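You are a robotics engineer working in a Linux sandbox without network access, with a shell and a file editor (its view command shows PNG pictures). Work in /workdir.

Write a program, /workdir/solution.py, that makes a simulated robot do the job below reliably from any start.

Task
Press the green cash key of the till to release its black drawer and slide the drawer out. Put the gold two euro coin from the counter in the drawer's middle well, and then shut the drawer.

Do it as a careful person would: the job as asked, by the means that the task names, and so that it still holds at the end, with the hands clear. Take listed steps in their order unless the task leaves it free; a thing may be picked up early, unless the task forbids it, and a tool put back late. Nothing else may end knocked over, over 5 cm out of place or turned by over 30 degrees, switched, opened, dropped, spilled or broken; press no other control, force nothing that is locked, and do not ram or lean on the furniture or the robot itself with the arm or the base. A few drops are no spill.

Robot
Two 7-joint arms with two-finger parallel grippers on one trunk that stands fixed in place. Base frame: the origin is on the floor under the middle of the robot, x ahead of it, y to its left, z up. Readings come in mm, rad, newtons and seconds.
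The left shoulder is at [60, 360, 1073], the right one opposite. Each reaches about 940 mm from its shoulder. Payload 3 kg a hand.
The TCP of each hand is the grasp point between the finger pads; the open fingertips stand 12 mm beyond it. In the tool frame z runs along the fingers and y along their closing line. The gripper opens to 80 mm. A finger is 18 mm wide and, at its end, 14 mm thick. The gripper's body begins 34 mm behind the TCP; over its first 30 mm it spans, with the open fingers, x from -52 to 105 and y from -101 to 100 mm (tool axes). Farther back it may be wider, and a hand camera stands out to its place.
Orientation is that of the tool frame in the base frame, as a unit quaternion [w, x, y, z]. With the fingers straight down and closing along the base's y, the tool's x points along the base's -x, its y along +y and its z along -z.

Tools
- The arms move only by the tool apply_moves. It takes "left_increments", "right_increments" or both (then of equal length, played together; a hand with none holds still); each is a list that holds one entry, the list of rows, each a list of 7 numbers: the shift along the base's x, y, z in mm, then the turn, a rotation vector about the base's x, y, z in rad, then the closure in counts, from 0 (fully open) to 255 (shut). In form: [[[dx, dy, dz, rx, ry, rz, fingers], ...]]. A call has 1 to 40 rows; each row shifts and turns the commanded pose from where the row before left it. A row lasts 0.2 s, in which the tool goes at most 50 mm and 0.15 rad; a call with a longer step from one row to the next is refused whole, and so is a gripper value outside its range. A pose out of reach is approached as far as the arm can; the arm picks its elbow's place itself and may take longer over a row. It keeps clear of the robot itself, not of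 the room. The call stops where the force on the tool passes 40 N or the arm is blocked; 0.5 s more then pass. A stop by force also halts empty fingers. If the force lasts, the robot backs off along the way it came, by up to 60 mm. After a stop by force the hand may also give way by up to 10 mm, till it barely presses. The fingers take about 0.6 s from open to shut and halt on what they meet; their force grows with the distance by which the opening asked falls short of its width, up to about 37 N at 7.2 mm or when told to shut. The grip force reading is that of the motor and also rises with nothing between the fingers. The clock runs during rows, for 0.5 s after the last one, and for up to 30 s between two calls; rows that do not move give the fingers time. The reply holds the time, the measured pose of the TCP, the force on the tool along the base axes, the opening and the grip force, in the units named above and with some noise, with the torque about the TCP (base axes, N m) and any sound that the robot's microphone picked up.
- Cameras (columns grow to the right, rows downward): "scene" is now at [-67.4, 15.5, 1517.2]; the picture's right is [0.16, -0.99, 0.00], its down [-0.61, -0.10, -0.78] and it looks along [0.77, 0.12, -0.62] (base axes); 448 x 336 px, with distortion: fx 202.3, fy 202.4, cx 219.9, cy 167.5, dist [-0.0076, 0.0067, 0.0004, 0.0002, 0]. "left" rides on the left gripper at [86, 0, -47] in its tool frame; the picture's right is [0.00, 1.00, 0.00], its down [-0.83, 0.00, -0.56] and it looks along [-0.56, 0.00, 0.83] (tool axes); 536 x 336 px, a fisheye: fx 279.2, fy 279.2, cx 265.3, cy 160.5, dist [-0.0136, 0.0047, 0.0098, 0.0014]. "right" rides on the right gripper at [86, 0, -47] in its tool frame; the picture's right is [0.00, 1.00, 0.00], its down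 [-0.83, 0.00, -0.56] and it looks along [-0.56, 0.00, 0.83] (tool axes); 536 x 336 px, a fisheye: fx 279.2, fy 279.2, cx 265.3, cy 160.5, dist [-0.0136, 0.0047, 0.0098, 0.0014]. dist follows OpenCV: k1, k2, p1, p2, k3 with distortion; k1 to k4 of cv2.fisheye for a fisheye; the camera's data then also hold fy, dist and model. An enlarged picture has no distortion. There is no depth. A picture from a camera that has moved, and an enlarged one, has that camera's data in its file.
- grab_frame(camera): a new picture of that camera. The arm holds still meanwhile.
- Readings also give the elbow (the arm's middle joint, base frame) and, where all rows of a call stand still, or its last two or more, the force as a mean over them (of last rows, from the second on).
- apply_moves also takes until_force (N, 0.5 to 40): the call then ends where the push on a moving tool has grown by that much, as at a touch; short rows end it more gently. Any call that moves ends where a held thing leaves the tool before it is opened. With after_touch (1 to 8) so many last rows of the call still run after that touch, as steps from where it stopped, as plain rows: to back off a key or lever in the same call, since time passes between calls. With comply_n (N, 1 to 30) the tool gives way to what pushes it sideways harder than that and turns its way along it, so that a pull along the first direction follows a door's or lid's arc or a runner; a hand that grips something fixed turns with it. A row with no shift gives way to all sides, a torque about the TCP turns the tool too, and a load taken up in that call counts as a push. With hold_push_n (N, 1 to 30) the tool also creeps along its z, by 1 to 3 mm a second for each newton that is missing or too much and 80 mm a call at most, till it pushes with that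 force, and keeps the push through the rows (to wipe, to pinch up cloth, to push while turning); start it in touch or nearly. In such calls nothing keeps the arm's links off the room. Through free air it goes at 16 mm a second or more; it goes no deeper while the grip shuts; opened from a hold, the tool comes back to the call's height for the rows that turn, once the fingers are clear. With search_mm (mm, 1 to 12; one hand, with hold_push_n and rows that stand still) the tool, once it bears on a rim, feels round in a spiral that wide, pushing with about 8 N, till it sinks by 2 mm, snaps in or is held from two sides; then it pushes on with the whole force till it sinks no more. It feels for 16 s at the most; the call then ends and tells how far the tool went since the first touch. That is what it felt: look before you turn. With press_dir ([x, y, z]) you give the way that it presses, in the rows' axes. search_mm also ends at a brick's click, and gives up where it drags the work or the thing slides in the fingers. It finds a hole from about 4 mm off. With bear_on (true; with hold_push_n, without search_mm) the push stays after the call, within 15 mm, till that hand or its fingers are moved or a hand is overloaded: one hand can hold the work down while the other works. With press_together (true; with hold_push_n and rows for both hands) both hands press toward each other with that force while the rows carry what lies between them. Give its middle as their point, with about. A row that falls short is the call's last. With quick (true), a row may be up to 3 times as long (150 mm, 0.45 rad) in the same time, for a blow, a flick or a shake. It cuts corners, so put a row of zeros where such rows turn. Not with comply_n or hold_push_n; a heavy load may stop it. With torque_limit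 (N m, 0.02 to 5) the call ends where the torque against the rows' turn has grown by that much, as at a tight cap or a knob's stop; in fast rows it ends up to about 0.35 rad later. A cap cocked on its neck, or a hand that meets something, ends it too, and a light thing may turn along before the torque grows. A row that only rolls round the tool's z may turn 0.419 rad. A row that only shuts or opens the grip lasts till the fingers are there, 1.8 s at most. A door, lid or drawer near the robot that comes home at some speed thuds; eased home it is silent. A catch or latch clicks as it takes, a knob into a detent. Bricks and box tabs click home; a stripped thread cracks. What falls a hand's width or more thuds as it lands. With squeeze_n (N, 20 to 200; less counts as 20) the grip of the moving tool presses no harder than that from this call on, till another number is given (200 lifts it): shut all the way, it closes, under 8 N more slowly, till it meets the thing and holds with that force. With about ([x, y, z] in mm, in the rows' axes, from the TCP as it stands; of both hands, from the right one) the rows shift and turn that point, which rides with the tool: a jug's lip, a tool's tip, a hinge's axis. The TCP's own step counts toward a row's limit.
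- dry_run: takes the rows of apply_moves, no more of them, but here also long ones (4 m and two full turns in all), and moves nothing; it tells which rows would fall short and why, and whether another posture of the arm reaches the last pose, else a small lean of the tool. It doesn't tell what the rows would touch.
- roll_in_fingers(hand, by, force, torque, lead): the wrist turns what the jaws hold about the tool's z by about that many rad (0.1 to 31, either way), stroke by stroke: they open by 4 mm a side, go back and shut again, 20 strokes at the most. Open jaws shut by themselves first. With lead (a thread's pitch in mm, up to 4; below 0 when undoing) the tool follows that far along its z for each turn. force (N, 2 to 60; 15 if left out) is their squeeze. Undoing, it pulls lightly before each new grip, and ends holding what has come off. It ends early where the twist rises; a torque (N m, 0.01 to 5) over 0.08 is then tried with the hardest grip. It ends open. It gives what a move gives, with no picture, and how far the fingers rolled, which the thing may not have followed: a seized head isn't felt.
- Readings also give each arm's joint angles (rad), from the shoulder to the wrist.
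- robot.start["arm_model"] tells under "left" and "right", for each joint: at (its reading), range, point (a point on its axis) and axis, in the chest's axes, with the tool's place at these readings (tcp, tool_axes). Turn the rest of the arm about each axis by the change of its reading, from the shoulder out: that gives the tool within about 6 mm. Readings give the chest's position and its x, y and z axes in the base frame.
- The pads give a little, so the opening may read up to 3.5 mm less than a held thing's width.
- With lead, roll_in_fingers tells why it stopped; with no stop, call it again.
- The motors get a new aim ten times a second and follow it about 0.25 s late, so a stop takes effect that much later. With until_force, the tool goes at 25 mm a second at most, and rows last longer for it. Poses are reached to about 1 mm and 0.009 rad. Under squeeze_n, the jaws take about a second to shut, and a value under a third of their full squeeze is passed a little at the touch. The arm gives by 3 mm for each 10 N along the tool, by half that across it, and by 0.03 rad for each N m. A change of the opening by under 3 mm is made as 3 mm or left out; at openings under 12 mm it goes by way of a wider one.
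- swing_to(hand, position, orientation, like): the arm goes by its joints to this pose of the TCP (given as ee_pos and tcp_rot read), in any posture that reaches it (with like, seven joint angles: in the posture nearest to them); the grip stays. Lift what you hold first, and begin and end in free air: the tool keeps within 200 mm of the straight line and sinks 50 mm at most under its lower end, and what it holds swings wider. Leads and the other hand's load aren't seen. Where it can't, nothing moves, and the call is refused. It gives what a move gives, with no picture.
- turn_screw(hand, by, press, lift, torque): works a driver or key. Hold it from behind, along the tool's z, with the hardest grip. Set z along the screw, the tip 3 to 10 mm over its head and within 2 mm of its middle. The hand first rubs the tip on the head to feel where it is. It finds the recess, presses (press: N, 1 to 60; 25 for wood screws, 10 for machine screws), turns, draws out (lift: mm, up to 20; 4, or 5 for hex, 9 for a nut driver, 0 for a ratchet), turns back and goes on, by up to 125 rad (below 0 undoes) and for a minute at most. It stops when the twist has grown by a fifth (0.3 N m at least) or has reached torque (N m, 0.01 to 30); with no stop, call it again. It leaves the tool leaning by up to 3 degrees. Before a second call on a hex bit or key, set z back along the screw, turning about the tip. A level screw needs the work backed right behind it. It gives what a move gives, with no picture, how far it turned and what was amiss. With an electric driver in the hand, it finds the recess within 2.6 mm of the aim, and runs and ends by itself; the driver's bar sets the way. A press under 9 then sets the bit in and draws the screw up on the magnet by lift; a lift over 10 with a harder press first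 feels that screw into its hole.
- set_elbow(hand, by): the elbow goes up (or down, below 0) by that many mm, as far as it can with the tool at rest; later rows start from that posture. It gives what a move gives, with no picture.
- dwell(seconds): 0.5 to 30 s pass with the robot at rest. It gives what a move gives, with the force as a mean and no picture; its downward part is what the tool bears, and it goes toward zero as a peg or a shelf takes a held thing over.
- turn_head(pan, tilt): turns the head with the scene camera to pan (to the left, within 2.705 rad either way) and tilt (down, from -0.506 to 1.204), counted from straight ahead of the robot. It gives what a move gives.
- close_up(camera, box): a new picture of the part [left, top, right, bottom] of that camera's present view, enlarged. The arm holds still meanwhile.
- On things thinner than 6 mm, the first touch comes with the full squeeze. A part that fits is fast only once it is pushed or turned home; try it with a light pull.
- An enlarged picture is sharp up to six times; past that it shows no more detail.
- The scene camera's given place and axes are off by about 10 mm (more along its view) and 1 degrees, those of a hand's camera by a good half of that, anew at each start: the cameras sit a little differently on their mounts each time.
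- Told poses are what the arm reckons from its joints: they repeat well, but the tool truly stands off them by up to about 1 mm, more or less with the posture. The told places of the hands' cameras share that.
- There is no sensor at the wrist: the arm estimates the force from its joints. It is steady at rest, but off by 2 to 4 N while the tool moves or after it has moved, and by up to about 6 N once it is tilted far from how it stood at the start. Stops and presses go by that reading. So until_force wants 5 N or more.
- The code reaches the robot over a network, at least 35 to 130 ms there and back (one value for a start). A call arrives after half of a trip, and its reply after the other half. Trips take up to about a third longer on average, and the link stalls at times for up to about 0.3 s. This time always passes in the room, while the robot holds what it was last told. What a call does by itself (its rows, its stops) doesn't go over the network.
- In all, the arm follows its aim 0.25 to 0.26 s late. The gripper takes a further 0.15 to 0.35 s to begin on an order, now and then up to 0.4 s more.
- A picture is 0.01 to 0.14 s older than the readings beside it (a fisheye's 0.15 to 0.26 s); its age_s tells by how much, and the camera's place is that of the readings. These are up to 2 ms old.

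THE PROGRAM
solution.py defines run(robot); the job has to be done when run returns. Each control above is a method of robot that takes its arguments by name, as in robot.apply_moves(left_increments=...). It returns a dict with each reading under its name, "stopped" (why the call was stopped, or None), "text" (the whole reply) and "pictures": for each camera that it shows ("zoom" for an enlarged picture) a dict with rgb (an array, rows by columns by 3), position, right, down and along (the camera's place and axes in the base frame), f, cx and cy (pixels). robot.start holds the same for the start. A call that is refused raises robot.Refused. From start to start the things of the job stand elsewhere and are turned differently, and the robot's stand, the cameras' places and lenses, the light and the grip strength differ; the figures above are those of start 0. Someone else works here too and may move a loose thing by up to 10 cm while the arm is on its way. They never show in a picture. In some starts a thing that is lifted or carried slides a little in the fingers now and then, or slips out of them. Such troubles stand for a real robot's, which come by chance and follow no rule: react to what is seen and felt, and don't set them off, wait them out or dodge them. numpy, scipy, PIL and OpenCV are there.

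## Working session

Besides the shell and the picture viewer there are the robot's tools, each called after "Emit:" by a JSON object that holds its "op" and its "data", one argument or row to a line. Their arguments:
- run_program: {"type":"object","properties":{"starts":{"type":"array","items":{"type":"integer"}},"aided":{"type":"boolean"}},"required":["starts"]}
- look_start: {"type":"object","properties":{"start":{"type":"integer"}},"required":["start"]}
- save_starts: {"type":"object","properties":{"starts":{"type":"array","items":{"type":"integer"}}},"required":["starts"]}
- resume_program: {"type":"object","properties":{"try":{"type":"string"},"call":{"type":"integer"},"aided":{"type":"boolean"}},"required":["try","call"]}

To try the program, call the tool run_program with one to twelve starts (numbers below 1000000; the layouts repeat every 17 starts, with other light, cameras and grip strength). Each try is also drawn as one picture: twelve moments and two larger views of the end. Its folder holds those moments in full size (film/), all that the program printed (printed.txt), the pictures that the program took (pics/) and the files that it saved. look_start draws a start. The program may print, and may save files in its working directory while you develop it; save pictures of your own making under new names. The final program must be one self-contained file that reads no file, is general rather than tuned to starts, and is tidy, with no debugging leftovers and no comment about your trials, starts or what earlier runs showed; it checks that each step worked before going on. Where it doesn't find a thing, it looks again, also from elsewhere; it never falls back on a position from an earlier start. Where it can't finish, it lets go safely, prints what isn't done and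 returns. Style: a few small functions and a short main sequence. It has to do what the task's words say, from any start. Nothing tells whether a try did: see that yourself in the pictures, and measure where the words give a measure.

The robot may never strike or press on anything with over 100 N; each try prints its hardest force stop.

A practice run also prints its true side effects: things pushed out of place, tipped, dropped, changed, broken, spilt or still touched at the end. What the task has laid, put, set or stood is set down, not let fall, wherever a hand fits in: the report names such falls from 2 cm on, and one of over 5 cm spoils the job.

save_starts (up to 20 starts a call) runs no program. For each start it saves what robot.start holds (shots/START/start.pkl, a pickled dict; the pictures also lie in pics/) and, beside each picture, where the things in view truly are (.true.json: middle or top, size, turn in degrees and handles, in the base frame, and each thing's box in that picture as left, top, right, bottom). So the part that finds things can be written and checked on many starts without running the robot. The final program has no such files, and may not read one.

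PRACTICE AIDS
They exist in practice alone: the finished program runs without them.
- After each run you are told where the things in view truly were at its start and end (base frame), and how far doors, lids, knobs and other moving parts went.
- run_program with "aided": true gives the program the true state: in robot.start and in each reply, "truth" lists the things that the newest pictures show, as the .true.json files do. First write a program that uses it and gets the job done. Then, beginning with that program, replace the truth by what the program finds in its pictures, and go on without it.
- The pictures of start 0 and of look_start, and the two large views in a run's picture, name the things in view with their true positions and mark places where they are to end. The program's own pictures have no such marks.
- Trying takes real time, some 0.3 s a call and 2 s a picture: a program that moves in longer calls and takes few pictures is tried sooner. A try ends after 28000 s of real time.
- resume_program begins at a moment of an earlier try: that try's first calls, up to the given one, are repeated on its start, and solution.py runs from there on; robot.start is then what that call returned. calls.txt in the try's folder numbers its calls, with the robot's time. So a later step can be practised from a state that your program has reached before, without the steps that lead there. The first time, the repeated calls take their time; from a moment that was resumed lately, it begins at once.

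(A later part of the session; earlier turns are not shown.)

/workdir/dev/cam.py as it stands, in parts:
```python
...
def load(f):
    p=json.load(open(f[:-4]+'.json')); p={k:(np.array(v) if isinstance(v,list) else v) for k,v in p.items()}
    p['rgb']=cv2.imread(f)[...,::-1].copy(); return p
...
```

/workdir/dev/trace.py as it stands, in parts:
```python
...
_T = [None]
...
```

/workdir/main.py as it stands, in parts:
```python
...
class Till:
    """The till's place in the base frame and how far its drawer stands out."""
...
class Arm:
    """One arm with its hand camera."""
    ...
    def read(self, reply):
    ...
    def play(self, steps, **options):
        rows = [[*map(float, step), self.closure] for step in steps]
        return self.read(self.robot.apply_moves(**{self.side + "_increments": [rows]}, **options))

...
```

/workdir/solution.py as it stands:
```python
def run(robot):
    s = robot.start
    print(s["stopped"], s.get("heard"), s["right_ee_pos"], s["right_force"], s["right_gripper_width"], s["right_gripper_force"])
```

View /workdir/pics/m.png

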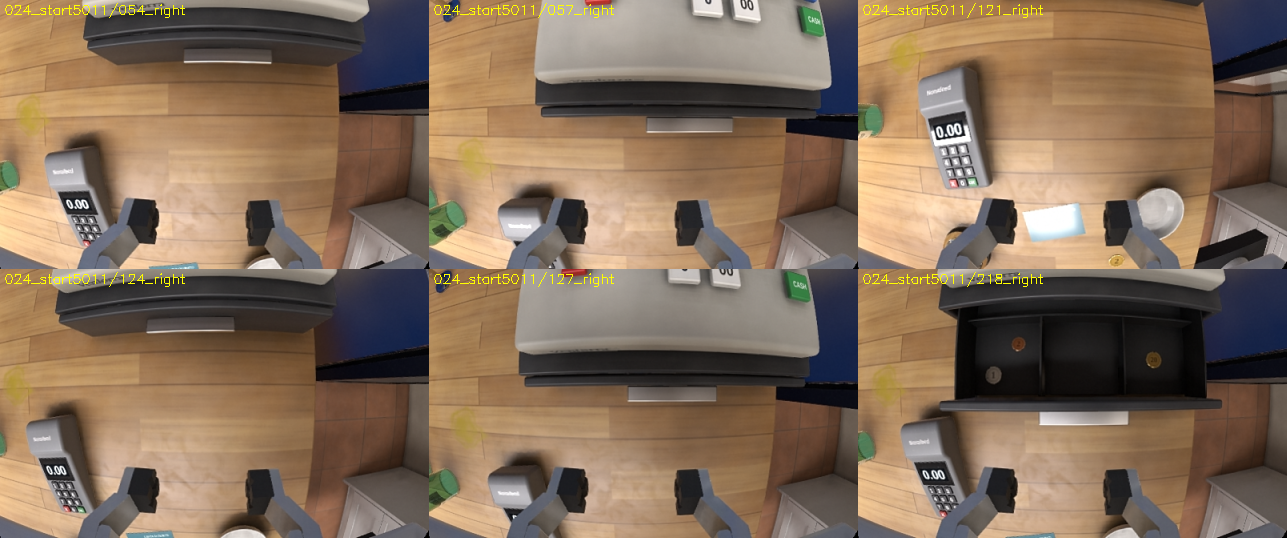

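```bash
cd /workdir && cat main.py dev/trace.py > solution.py
```

```text
(no output)
```

Emit:
{"op": "run_program", "data": {
  "starts": [5011,5014,5001]
}}

```text
start 5011: the program ran to its end; ended at 366 s after 249 calls; force stops 0; side effects: none; picture: runs/026_start5011/film.png
truly, at the start (base frame, mm): cash key middle [825.0, -115.0, 994.0], slid to -0.0 (shut 0.0, open 4.0); cash drawer middle [855.0, -1.0, 884.0], slid to 0.0 (shut 0.0, open 220.0); two euro coin middle [313.0, 17.0, 851.0], turned -94.0 degrees; drum tap middle [905.0, 311.0, 1160.0], turned to 0.0 degrees (shut 0.0, open 90.0); screw cap middle [579.0, 450.0, 1010.0], turned -94.0 degrees; till power switch middle [854.0, 90.0, 992.0], turned to -8.0 degrees (shut 8.0, open -8.0); screw cap middle [605.0, 538.0, 1010.0], turned -94.0 degrees; card reader middle [544.0, 242.0, 876.0], turned -86.0 degrees; card reader five key middle [503.0, 239.0, 881.0], slid to -0.0 (shut 0.0, open 2.0); zero key middle [833.0, 1.0, 994.0], slid to -0.0 (shut 0.0, open 4.0); empty refill bottle middle [579.0, 450.0, 932.0], turned -94.0 degrees; card reader enter key middle [472.0, 220.0, 875.0], slid to -0.0 (shut 0.0, open 2.0); card reader cancel key middle [469.0, 253.0, 875.0], slid to -0.0 (shut 0.0, open 2.0); double zero key middle [830.0, -35.0, 994.0], slid to -0.0 (shut 0.0, open 4.0); one key middle [873.0, -2.0, 994.0], slid to -0.0 (shut 0.0, open 4.0); card key middle [864.0, -118.0, 994.0], slid to -0.0 (shut 0.0, open 4.0)
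truly, at the end (base frame, mm): cash key middle [825.0, -115.0, 994.0], slid to -0.0 (shut 0.0, open 4.0); cash drawer middle [855.0, -1.0, 884.0], slid to 0.0 (shut 0.0, open 220.0); two euro coin middle [313.0, 17.0, 851.0], turned -94.0 degrees; zero key middle [833.0, 1.0, 994.0], slid to -0.0 (shut 0.0, open 4.0); double zero key middle [830.0, -35.0, 994.0], slid to -0.0 (shut 0.0, open 4.0); till power switch middle [854.0, 90.0, 992.0], turned to -8.0 degrees (shut 8.0, open -8.0); one key middle [873.0, -2.0, 994.0], slid to -0.0 (shut 0.0, open 4.0); two key middle [870.0, -38.0, 994.0], slid to -0.0 (shut 0.0, open 4.0); three key middle [868.0, -74.0, 994.0], slid to -0.0 (shut 0.0, open 4.0); four key middle [912.0, -5.0, 994.0], slid to -0.0 (shut 0.0, open 4.0); card key middle [864.0, -118.0, 994.0], slid to -0.0 (shut 0.0, open 4.0); five key middle [910.0, -41.0, 994.0], slid to -0.0 (shut 0.0, open 4.0); screw cap middle [579.0, 450.0, 1010.0], turned -94.0 degrees; six key middle [907.0, -77.0, 994.0], slid to -0.0 (shut 0.0, open 4.0); drum tap middle [905.0, 311.0, 1160.0], turned to 0.0 degrees (shut 0.0, open 90.0); seven key middle [952.0, -8.0, 994.0], slid to -0.0 (shut 0.0, open 4.0)
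truly, parts that move: cash key slides from 0 (shut) to 4 (open) mm: -0 at the start, -0 to 3.9 on the way, -0 at the end; cash drawer slides from 0 (shut) to 220 (open) mm: 0 at the start, 0 to 3.5 on the way, 0 at the end; drum tap turns from 0 (shut) to 90 (open) degrees: 0 at the start, 0 to 0 on the way, 0 at the end; till power switch turns from 8 (shut) to -8 (open) degrees: -8 at the start, -8 to -8 on the way, -8 at the end; card reader five key slides from 0 (shut) to 2 (open) mm: -0 at the start, -0 to -0 on the way, -0 at the end; zero key slides from 0 (shut) to 4 (open) mm: -0 at the start, -0 to -0 on the way, -0 at the end; card reader enter key slides from 0 (shut) to 2 (open) mm: -0 at the start, -0 to -0 on the way, -0 at the end; card reader cancel key slides from 0 (shut) to 2 (open) mm: -0 at the start, -0 to -0 on the way, -0 at the end
Not done: open the drawer, put the coin in the middle well, shut the drawer (the drawer does not come out).

start 5014: the program ran to its end; ended at 129 s after 89 calls; force stops 0; side effects: none; picture: runs/026_start5014/film.png
truly, at the start (base frame, mm): cash key middle [920.0, -69.0, 994.0], slid to -0.0 (shut 0.0, open 4.0); cash drawer middle [944.0, 46.0, 884.0], slid to 0.0 (shut 0.0, open 220.0); two euro coin middle [401.0, 32.0, 851.0], turned -91.0 degrees; screw cap middle [641.0, 480.0, 1010.0], turned -91.0 degrees; card reader five key middle [578.0, 265.0, 881.0], slid to -0.0 (shut 0.0, open 2.0); card reader cancel key middle [544.0, 277.0, 875.0], slid to -0.0 (shut 0.0, open 2.0); card reader enter key middle [548.0, 244.0, 875.0], slid to -0.0 (shut 0.0, open 2.0); screw cap middle [662.0, 570.0, 1010.0], turned -91.0 degrees; card reader middle [619.0, 270.0, 876.0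], turned -83.0 degrees; desk bell middle [419.0, 282.0, 881.0], turned -91.0 degrees
truly, at the end (base frame, mm): cash key middle [920.0, -69.0, 994.0], slid to -0.0 (shut 0.0, open 4.0); cash drawer middle [944.0, 46.0, 884.0], slid to -0.0 (shut 0.0, open 220.0); two euro coin middle [905.0, 48.0, 865.0], turned -91.0 degrees; zero key middle [922.0, 47.0, 994.0], slid to -0.0 (shut 0.0, open 4.0); double zero key middle [921.0, 11.0, 994.0], slid to -0.0 (shut 0.0, open 4.0); till power switch middle [938.0, 136.0, 992.0], turned to -8.0 degrees (shut 8.0, open -8.0); one key middle [962.0, 46.0, 994.0], slid to -0.0 (shut 0.0, open 4.0); two key middle [961.0, 10.0, 994.0], slid to -0.0 (shut 0.0, open 4.0); three key middle [961.0, -26.0, 994.0], slid to -0.0 (shut 0.0, open 4.0); four key middle [1002.0, 46.0, 994.0], slid to -0.0 (shut 0.0, open 4.0); card key middle [960.0, -70.0, 994.0], slid to -0.0 (shut 0.0, open 4.0); five key middle [1001.0, 10.0, 994.0], slid to -0.0 (shut 0.0, open 4.0); six key middle [1001.0, -26.0, 994.0], slid to -0.0 (shut 0.0, open 4.0); plus key middle [1000.0, -70.0, 994.0], slid to -0.0 (shut 0.0, open 4.0); seven key middle [1042.0, 45.0, 994.0], slid to -0.0 (shut 0.0, open 4.0); eight key middle [1041.0, 9.0, 994.0], slid to -0.0 (shut 0.0, open 4.0)
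truly, parts that move: cash key slides from 0 (shut) to 4 (open) mm: -0 at the start, -0 to 3.7 on the way, -0 at the end; cash drawer slides from 0 (shut) to 220 (open) mm: 0 at the start, 0 to 215.8 on the way, -0 at the end; card reader five key slides from 0 (shut) to 2 (open) mm: -0 at the start, -0 to -0 on the way, -0 at the end; card reader cancel key slides from 0 (shut) to 2 (open) mm: -0 at the start, -0 to -0 on the way, -0 at the end; card reader enter key slides from 0 (shut) to 2 (open) mm: -0 at the start, -0 to -0 on the way, -0 at the end; double zero key slides from 0 (shut) to 4 (open) mm: -0 at the start, -0 to -0 on the way, -0 at the end; card key slides from 0 (shut) to 4 (open) mm: -0 at the start, -0 to -0 on the way, -0 at the end; three key slides from 0 (shut) to 4 (open) mm: -0 at the start, -0 to -0 on the way, -0 at the end
Done: the coin lies in the middle well and the drawer is shut.

start 5001: the program ran to its end; ended at 132 s after 89 calls; force stops 0; side effects: none; picture: runs/026_start5001/film.png
truly, at the start (base frame, mm): cash key middle [894.0, -65.0, 994.0], slid to -0.0 (shut 0.0, open 4.0); cash drawer middle [911.0, 52.0, 884.0], slid to 0.0 (shut 0.0, open 220.0); two euro coin middle [370.0, 5.0, 851.0], turned -87.0 degrees; screw cap middle [583.0, 466.0, 1010.0], turned -87.0 degrees; card reader five key middle [533.0, 248.0, 881.0], slid to -0.0 (shut 0.0, open 2.0); card reader enter key middle [504.0, 226.0, 875.0], slid to -0.0 (shut 0.0, open 2.0); card reader cancel key middle [498.0, 258.0, 875.0], slid to -0.0 (shut 0.0, open 2.0); card reader middle [573.0, 256.0, 876.0], turned -79.0 degrees; desk bell middle [373.0, 256.0, 881.0], turned -87.0 degrees; bank card middle [440.0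, 109.0, 850.0], turned -75.0 degrees; drum tap middle [923.0, 367.0, 1160.0], turned to 0.0 degrees (shut 0.0, open 90.0); screw cap middle [599.0, 557.0, 1010.0], turned -87.0 degrees; empty refill bottle middle [583.0, 466.0, 932.0], turned -87.0 degrees; till power switch middle [900.0, 141.0, 992.0], turned to -8.0 degrees (shut 8.0, open -8.0)
truly, at the end (base frame, mm): cash key middle [894.0, -65.0, 994.0], slid to -0.0 (shut 0.0, open 4.0); cash drawer middle [911.0, 52.0, 884.0], slid to -0.0 (shut 0.0, open 220.0); two euro coin middle [867.0, 51.0, 865.0], turned -89.0 degrees; zero key middle [889.0, 51.0, 994.0], slid to -0.0 (shut 0.0, open 4.0); double zero key middle [891.0, 15.0, 994.0], slid to -0.0 (shut 0.0, open 4.0); till power switch middle [900.0, 141.0, 992.0], turned to -8.0 degrees (shut 8.0, open -8.0); one key middle [929.0, 53.0, 994.0], slid to -0.0 (shut 0.0, open 4.0); two key middle [931.0, 17.0, 994.0], slid to -0.0 (shut 0.0, open 4.0); three key middle [932.0, -19.0, 994.0], slid to -0.0 (shut 0.0, open 4.0); four key middle [969.0, 55.0, 994.0], slid to -0.0 (shut 0.0, open 4.0); card key middle [934.0, -63.0, 994.0], slid to -0.0 (shut 0.0, open 4.0); five key middle [971.0, 19.0, 994.0], slid to -0.0 (shut 0.0, open 4.0); six key middle [972.0, -17.0, 994.0], slid to -0.0 (shut 0.0, open 4.0); plus key middle [974.0, -61.0, 994.0], slid to -0.0 (shut 0.0, open 4.0); seven key middle [1009.0, 57.0, 994.0], slid to -0.0 (shut 0.0, open 4.0); screw cap middle [583.0, 466.0, 1010.0], turned -87.0 degrees
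truly, parts that move: cash key slides from 0 (shut) to 4 (open) mm: -0 at the start, -0 to 3.8 on the way, -0 at the end; cash drawer slides from 0 (shut) to 220 (open) mm: 0 at the start, 0 to 212.9 on the way, -0 at the end; card reader five key slides from 0 (shut) to 2 (open) mm: -0 at the start, -0 to -0 on the way, -0 at the end; card reader enter key slides from 0 (shut) to 2 (open) mm: -0 at the start, -0 to -0 on the way, -0 at the end; card reader cancel key slides from 0 (shut) to 2 (open) mm: -0 at the start, -0 to -0 on the way, -0 at the end; drum tap turns from 0 (shut) to 90 (open) degrees: 0 at the start, 0 to 0 on the way, 0 at the end; till power switch turns from 8 (shut) to -8 (open) degrees: -8 at the start, -8 to -8 on the way, -8 at the end; double zero key slides from 0 (shut) to 4 (open) mm: -0 at the start, -0 to -0 on the way, -0 at the end
Done: the coin lies in the middle well and the drawer is shut.
```

```bash
cd /workdir && cat > dev/f.sh <<'EOF'
#!/bin/bash
sed -e 's/ q \[.*//' -e 's/  */ /g' -e 's/ (right hand)//' -e "s/{'until_force': \([0-9]*\)}/uf\1/" -e 's/stopped in row/row/' -e 's/ ([0-9.]*s)$//' | cut -c1-${1:-140}
EOF
chmod +x dev/f.sh; awk '/> press_cash/{p++} p==1' runs/026_start5011/log.txt | sed -n 1,22p | dev/f.sh; echo; grep -B2 "until_force.: 30" runs/026_start5011/log.txt | sed -n 5,12p | dev/f.sh; echo others; for d in runs/026_start5014 runs/026_start5001 runs/023_* runs/017_* runs/016_start128; do echo $d; grep -m1 -B1 -A1 "until_force.: 30" $d/log.txt | dev/f.sh | cut -d' ' -f5- | sed 's/ M .*//' | tr '\n' '|'; echo; done
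```

```text
> press_cash_key
 28.4 r n=1 [-70.8 0.7 215.3] w 0.0 F [0.9, 2.2, 1.9] G 20.1 M [-0.1 0.1 -0.3]
 30.8 r n=5 [ 74.8 -115. 223.5] w 0.0 F [0.6, 1.2, 0.0] G 20.6 M [-0. -0.1 -0.2]
 32.7 r n=3 [ 96.7 -118.5 174.7] w 0.0 F [-1.2, 0.7, -1.8] G 19.5 M [ 0.1 -0.3 -0.3]
 35.5 r n=12 [ 95.6 -118.4 159.1] w 0.0 F [-0.2, 0.4, 2.1] uf8 click row 11: touch G 20.3 M [-0.1 -0.1 -0.2]
 36.4 r n=2 [ 75.1 -116.5 222.2] w 0.0 F [0.6, -0.7, -0.1] G 20.7 M [ 0.1 -0.1 -0.2]
> pull_tab
 40.0 r n=11 [-53.6 -1.1 200.3] w 0.0 F [-1.7, 0.2, 0.9] G 20.5 M [-0.1 -0.1 -0.3]
 42.1 r n=1 [-53.8 0.1 200.8] w 44.4 F [-0.5, 0.3, 0.7] G 0.0 M [-0. -0.1 -0.4]
 43.3 r n=2 [-49.8 -1. 139.6] w 44.4 F [2.9, 1.0, 1.0] G 0.1 M [-0. 0.2 -0.4]
 elbow None [ 1.4 0.8 -1. 1.8 -1.5 0.2 -0. ] [ 163. -126. 1276.] [-50.4 -0.1 139.8]
 47.0 r n=5 [-35.7 -0.2 70.1] w 44.4 F [-0.3, -0.1, -0.4] G 0.2 M [-0.1 -0.2 -0.2]
 49.4 r n=9 [-24.1 0.2 70.1] w 44.4 F [0.2, -0.3, 1.0] uf6 row 9: touch G 0.1 M [ 0. -0. -0.2]
 50.5 r n=1 [-24.1 0.2 70.1] w 33.5 F [0.5, -0.3, 0.9] G 0.1 M [ 0. -0. -0.2]
 51.8 r n=3 [-22.9 0.5 69.7] w 33.5 F [-0.4, -0.9, 0.6] uf6 row 3: touch G 0.3 M [ 0.1 -0.1 -0.2]
 53.0 r n=1 [-23.4 -0.2 69. ] w 29.7 F [-2.7, -2.5, -0.1] G 26.1 M [ 0.8 -0.2 -0.4]
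 55.6 r n=8 [-38.6 -0.8 69.8] w 0.0 F [0.5, 0.8, 0.2] uf30 row 8: the held thing left the tool G 17.8 M [ 0. -0. -0.2]
 56.1 r n=1 [-38.8 -0.7 69.7] w 0.0 F [-0.3, -0.1, -0.4] uf30 row 1: the held thing left the tool G 18.7 M [ 0.1 -0.2 -0.2]
 56.9 r n=1 [-39.3 -0.2 69. ] w 0.0 F [-0.3, -0.3, 0.1] uf30 G 17.7 M [ 0.1 -0.1 -0.2]
 59.6 r n=11 [-123.2 0. 69.3] w 0.0 F [0.6, -0.4, 1.2] G 17.7 M [ 0.1 -0.1 -0.1]
 61.0 r n=1 [-123.3 0.1 69.3] w 45.1 F [0.6, -0.3, 1.2] G 0.0 M [ 0.1 -0.1 -0.1]
 62.0 r n=2 [-144.7 -0.2 78.8] w 45.1 F [-0.1, 2.0, 1.6] G 0.0 M [-0. 0. -0.4]

 56.9 r n=1 [-39.3 -0.2 69. ] w 0.0 F [-0.3, -0.3, 0.1] uf30 G 17.7 M [ 0.1 -0.1 -0.2]
--
 92.0 r n=3 [-23. 0. 69.6] w 33.6 F [1.2, 0.5, 0.8] uf6 row 3: touch G 0.0 M [-0. -0. -0.3]
 93.2 r n=1 [-23.6 -0.3 69. ] w 29.8 F [-1.7, -2.5, 0.7] G 25.6 M [ 0.7 -0.1 -0.3]
 95.6 r n=8 [-39.1 -0.6 69.9] w 0.0 F [0.0, 0.2, 0.7] uf30 row 8: the held thing left the tool G 20.6 M [-0. -0.1 -0.3]
 96.3 r n=1 [-39.1 -0.8 69.4] w 0.0 F [0.9, 0.8, 0.1] uf30 G 20.2 M [-0.1 -0.1 -0.2]
--
 130.6 r n=3 [-22.9 0. 69.6] w 34.0 F [-0.7, 0.9, 0.3] uf6 row 3: touch G 0.0 M [ 0.1 -0.2 -0.3]
others
runs/026_start5014
[-21.4 -0.5 69.4] w 29.9 F [-1.4, -0.6, -1.9] G 23.2|[-32.8 -0.6 69.5] w 29.6 F [10.0, 2.5, -2.9] uf30 G 23.5|[-124.9 -0.9 69.4] w 29.9 F [1.2, -0.3, 0.3] G 22.9|
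runs/026_start5001
[-22.2 -0.6 69.6] w 29.9 F [-6.1, -7.8, 2.1] G 23.6|[-33.4 -0.5 69.6] w 29.4 F [7.5, -1.8, -0.6] uf30 G 24.0|[-126.7 -0.7 69.9] w 29.7 F [-3.0, -8.8, 1.3] G 23.5|
runs/023_start121
[-24.2 -0.3 69.3] w 29.0 F [-4.0, -3.4, -0.6] G 39.3|[-35.4 -0.4 69.2] w 28.6 F [11.9, 1.2, -2.1] uf30 G 38.9|[-127.3 -1.1 69.2] w 28.6 F [1.5, -4.8, -2.2] G 39.0|
runs/023_start1343
[-22.8 -0.1 69.3] w 28.9 F [-6.4, -1.5, 2.4] G 39.7|[-35.1 -0.2 69.2] w 28.6 F [4.1, 0.6, 1.2] uf30 G 39.9|[-125.2 -0.6 69.4] w 28.9 F [-1.3, -1.7, 0.8] G 39.8|
runs/023_start214
[-23.4 -0.4 69.3] w 30.0 F [-4.2, -0.6, 1.8] G 26.3|[-34.6 -0.4 69.2] w 29.7 F [10.5, 1.6, 0.4] uf30 G 25.9|[-126.8 -0.4 69.3] w 29.7 F [0.1, -1.2, -1.4] G 26.0|
runs/023_start220
[-20.6 -0.8 69.5] w 29.4 F [-4.8, -2.3, -2.5] G 35.3|[-29.4 -0.7 69.2] w 29.1 F [15.3, 3.4, -0.6] uf30 G 35.2|[-126. -1.3 69.4] w 29.1 F [1.0, -2.1, -1.4] G 35.1|
runs/023_start900011
[-21.2 0.3 69.3] w 29.2 F [-7.0, -5.0, -1.2] G 42.2|[-31.6 -0.1 69.2] w 28.8 F [7.4, -1.5, -2.9] uf30 G 42.0|[-123.5 0. 69.3] w 28.8 F [2.4, -7.4, -3.3] G 41.9|
runs/017_start115
[-22.7 -0.7 69.6] w 29.1 F [-4.0, -2.9, 0.5] G 30.1|[-32.2 -0.9 69.5] w 28.8 F [10.7, -0.7, 0.9] uf30 G 29.9|[-127.7 -1.5 69.7] w 29.1 F [-0.5, -6.1, -0.9] G 30.0|
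runs/017_start117
[-23.2 -1.2 69.1] w 29.2 F [-6.7, -6.6, -0.2] G 27.7|[-31.4 -1.4 68.9] w 29.0 F [13.5, -2.2, -4.1] uf30 G 28.0|[-128. -2.6 69. ] w 29.2 F [0.3, -12.3, -3.4] G 28.0|
runs/017_start121
[-25.4 -0.2 69. ] w 28.8 F [-2.0, -3.4, -1.8] G 39.1|[-36.3 -0.3 68.9] w 28.3 F [10.3, 3.1, -1.0] uf30 G 38.7|[-128.2 -1.4 68.8] w 28.3 F [0.1, -4.5, -2.6] G 39.0|
runs/017_start122
[-24. -0.2 69.3] w 29.4 F [-1.9, -3.1, -3.3] G 33.0|[-36.5 -0.2 69.2] w 29.1 F [8.4, 0.9, -2.3] uf30 G 32.4|[-125.5 -0.8 69.2] w 29.4 F [3.9, -4.3, -0.7] G 33.1|
runs/017_start123
[-21. -0.1 69.6] w 29.0 F [-4.9, -3.0, 1.3] G 42.3|[-28. -0.1 69.3] w 28.6 F [18.0, 2.3, 1.0] uf30 G 41.9|[-126.5 -0.4 69.4] w 28.8 F [2.9, -5.2, -0.4] G 41.8|
runs/017_start124
[-21.7 0.4 69.2] w 30.6 F [-1.4, 0.8, 0.0] G 23.0|[-33.9 0.4 69.6] w 30.2 F [9.9, 3.4, -0.1] uf30 G 23.1|[-124.8 0.2 69.4] w 30.2 F [1.4, -2.2, -0.2] G 22.7|
runs/016_start128
[-21.9 -0.1 69.4] w 30.0 F [-2.0, -2.1, -1.4] G 23.1|[-32.8 -0.1 69.6] w 30.0 F [10.0, 4.5, -1.8] uf30 G 23.0|[-126.4 -0.4 69.7] w 30.0 F [1.5, -2.9, -2.3] G 22.8|
```

```bash
cd /workdir && grep -n " 53.0 s\| 36.4 s" runs/026_start5011/calls.txt; cat > dev/mk.py <<'EOF'
import sys,pickle,re,glob
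def head(run,att):
    d=pickle.load(open(sorted(glob.glob(f'/workdir/runs/{run}/d*.pkl'))[0],'rb'))
    l=[x for x in open(f'/workdir/runs/{run}/log.txt') if 'fit_till' in x][-1]
    mount=re.search(r'\) (\[[^]]*\])',l).group(1)
    return f'''

def run(robot):
    arm = Arm(robot, "right"); till = Till({d['till'].tolist()}); _T[0] = till
    arm.mount = np.array({mount}); arm.attitude = np.array([till.yaw, {att}])
'''
def build(run,att,body):
    open('/workdir/solution.py','w').write(open('/workdir/main.py').read()+open('/workdir/dev/trace.py').read()+head(run,att)+body)
EOF
PYTHONPATH=dev python - <<'EOF'
from mk import *
build('026_start5011','np.radians(66), np.radians(135)','''    arm.closure = 255
    ax = till.turn.apply([1, 0, 0])
    for i in range(4): arm.play([[0, 0, 0, *(0.02 * ax)]] * 2)
    for i in range(16): arm.play([[*(-1.5 * ax), 0, 0, 0]] * 2)
''')
EOF
```

```text
25:25 36.4 s apply_moves
34:34 53.0 s apply_moves
```

Emit:
{"op": "resume_program", "data": {
  "try": "026_start5011",
  "call": 34
}}

```text
start 5011: the program ran to its end; ended at 72 s after 20 calls; force stops 0; side effects: none; picture: runs/027_start5011/film.png
truly, at the start (base frame, mm): cash key middle [825.0, -115.0, 994.0], slid to -0.0 (shut 0.0, open 4.0); cash drawer middle [855.0, -1.0, 884.0], slid to 0.0 (shut 0.0, open 220.0); two euro coin middle [313.0, 17.0, 851.0], turned -94.0 degrees; drum tap middle [905.0, 311.0, 1160.0], turned to 0.0 degrees (shut 0.0, open 90.0); screw cap middle [579.0, 450.0, 1010.0], turned -94.0 degrees; till power switch middle [854.0, 90.0, 992.0], turned to -8.0 degrees (shut 8.0, open -8.0); screw cap middle [605.0, 538.0, 1010.0], turned -94.0 degrees; card reader middle [544.0, 242.0, 876.0], turned -86.0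 degrees; card reader five key middle [503.0, 239.0, 881.0], slid to -0.0 (shut 0.0, open 2.0); zero key middle [833.0, 1.0, 994.0], slid to -0.0 (shut 0.0, open 4.0); empty refill bottle middle [579.0, 450.0, 932.0], turned -94.0 degrees; card reader enter key middle [472.0, 220.0, 875.0], slid to -0.0 (shut 0.0, open 2.0); card reader cancel key middle [469.0, 253.0, 875.0], slid to -0.0 (shut 0.0, open 2.0); double zero key middle [830.0, -35.0, 994.0], slid to -0.0 (shut 0.0, open 4.0); one key middle [873.0, -2.0, 994.0], slid to -0.0 (shut 0.0, open 4.0); card key middle [864.0, -118.0, 994.0], slid to -0.0 (shut 0.0, open 4.0)
truly, at the end (base frame, mm): cash key middle [825.0, -115.0, 994.0], slid to -0.0 (shut 0.0, open 4.0); cash drawer middle [855.0, -1.0, 884.0], slid to 0.1 (shut 0.0, open 220.0); two euro coin middle [313.0, 17.0, 851.0], turned -94.0 degrees; zero key middle [833.0, 1.0, 994.0], slid to -0.0 (shut 0.0, open 4.0); double zero key middle [830.0, -35.0, 994.0], slid to -0.0 (shut 0.0, open 4.0); till power switch middle [854.0, 90.0, 992.0], turned to -8.0 degrees (shut 8.0, open -8.0); one key middle [873.0, -2.0, 994.0], slid to -0.0 (shut 0.0, open 4.0); two key middle [870.0, -38.0, 994.0], slid to -0.0 (shut 0.0, open 4.0); three key middle [868.0, -74.0, 994.0], slid to -0.0 (shut 0.0, open 4.0); card key middle [864.0, -118.0, 994.0], slid to -0.0 (shut 0.0, open 4.0); four key middle [912.0, -5.0, 994.0], slid to -0.0 (shut 0.0, open 4.0); card reader middle [544.0, 242.0, 876.0], turned -86.0 degrees; five key middle [910.0, -41.0, 994.0], slid to -0.0 (shut 0.0, open 4.0); six key middle [907.0, -77.0, 994.0], slid to -0.0 (shut 0.0, open 4.0); dip dish middle [404.0, -39.0, 865.0], turned -94.0 degrees; plus key middle [904.0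, -120.0, 994.0], slid to -0.0 (shut 0.0, open 4.0)
truly, parts that move: cash key slides from 0 (shut) to 4 (open) mm: -0 at the start, -0 to 3.5 on the way, -0 at the end; cash drawer slides from 0 (shut) to 220 (open) mm: 0 at the start, 0 to 2.1 on the way, 0.1 at the end; drum tap turns from 0 (shut) to 90 (open) degrees: 0 at the start, 0 to 0 on the way, 0 at the end; till power switch turns from 8 (shut) to -8 (open) degrees: -8 at the start, -8 to -8 on the way, -8 at the end; card reader five key slides from 0 (shut) to 2 (open) mm: -0 at the start, -0 to -0 on the way, -0 at the end; zero key slides from 0 (shut) to 4 (open) mm: -0 at the start, -0 to -0 on the way, -0 at the end; card reader enter key slides from 0 (shut) to 2 (open) mm: -0 at the start, -0 to -0 on the way, -0 at the end; card reader cancel key slides from 0 (shut) to 2 (open) mm: -0 at the start, -0 to -0 on the way, -0 at the end
```

```bash
cd /workdir && cat $(ls -d runs/* | tail -1)/log.txt | dev/f.sh
```

```text
 54.0 r n=2 [-23.9 -0.5 69.1] w 28.1 F [-4.7, -2.1, -0.5] G 26.4 M [ 0.6 -0.3 -0.3]
 54.9 r n=2 [-23.9 -1.1 69.1] w 26.5 F [-5.7, -4.7, 0.7] G 26.0 M [ 0.6 -0.2 -0.4]
 55.9 r n=2 [-24.1 -1. 69.1] w 24.6 F [-4.9, -4.2, 0.6] G 26.1 M [ 0.6 -0.1 -0.4]
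 56.8 r n=2 [-24.3 -1.1 69.1] w 23.2 F [-6.9, -4.9, 0.8] G 26.1 M [ 0.6 -0.2 -0.4]
 57.9 r n=2 [-24.4 -1.1 69.1] w 23.1 F [0.9, -3.7, 0.8] G 25.3 M [ 0.7 -0.2 -0.4]
 58.9 r n=2 [-25.4 -1.2 68.9] w 23.0 F [7.3, -2.7, 1.1] G 25.5 M [ 0.8 -0.3 -0.4]
 59.8 r n=2 [-25.9 -1. 69.1] w 23.0 F [12.1, -1.2, 1.0] G 26.1 M [ 0.8 -0.3 -0.4]
 60.8 r n=2 [-27.3 -0.9 69.1] w 22.5 F [16.0, -2.3, 1.7] G 26.0 M [ 0.8 -0.2 -0.3]
 61.7 r n=2 [-29.9 -1.1 69.6] w 21.4 F [16.6, -0.2, 1.8] G 26.0 M [ 0.8 -0.1 -0.5]
 62.6 r n=2 [-40.4 -1.1 70.3] w 0.0 F [-0.5, 1.8, 1.9] row 2: the held thing left the tool G 17.3 M [ 0. 0.1 -0.4]
 63.5 r n=2 [-43.6 -0.5 70. ] w 0.0 F [0.1, 1.9, 0.4] G 17.9 M [-0.1 -0. -0.3]
 64.5 r n=2 [-46.3 -0.7 70.1] w 0.0 F [0.5, 2.0, -0.2] G 17.5 M [-0.1 -0.1 -0.4]
 65.5 r n=2 [-49.9 -0.9 70.1] w 0.0 F [-0.1, 1.7, 0.5] G 17.8 M [ 0. -0.2 -0.3]
 66.4 r n=2 [-52.4 -1.5 69.9] w 0.0 F [0.6, 1.5, 0.5] G 17.6 M [ 0. -0.1 -0.3]
 67.4 r n=2 [-55.1 -1.4 70.2] w 0.0 F [0.5, 1.5, -1.4] G 18.0 M [-0. -0.2 -0.3]
 68.3 r n=2 [-58.9 -0.3 70.4] w 0.0 F [1.0, 0.8, -0.3] G 17.7 M [-0.1 -0.1 -0.4]
 69.3 r n=2 [-61.3 -1.1 70. ] w 0.0 F [0.4, 1.4, 0.6] G 18.3 M [ 0. -0.1 -0.3]
 70.3 r n=2 [-64.3 -1.1 70.2] w 0.0 F [-0.1, 0.1, -0.2] G 17.5 M [ 0.1 -0.2 -0.2]
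 71.2 r n=2 [-68. -1. 70.5] w 0.0 F [-0.4, 1.0, -0.4] G 17.4 M [ 0. -0.2 -0.3]
 72.2 r n=2 [-70.4 -1.3 70.3] w 0.0 F [0.0, 1.7, -0.1] G 17.9 M [ 0. -0. -0.4]
```

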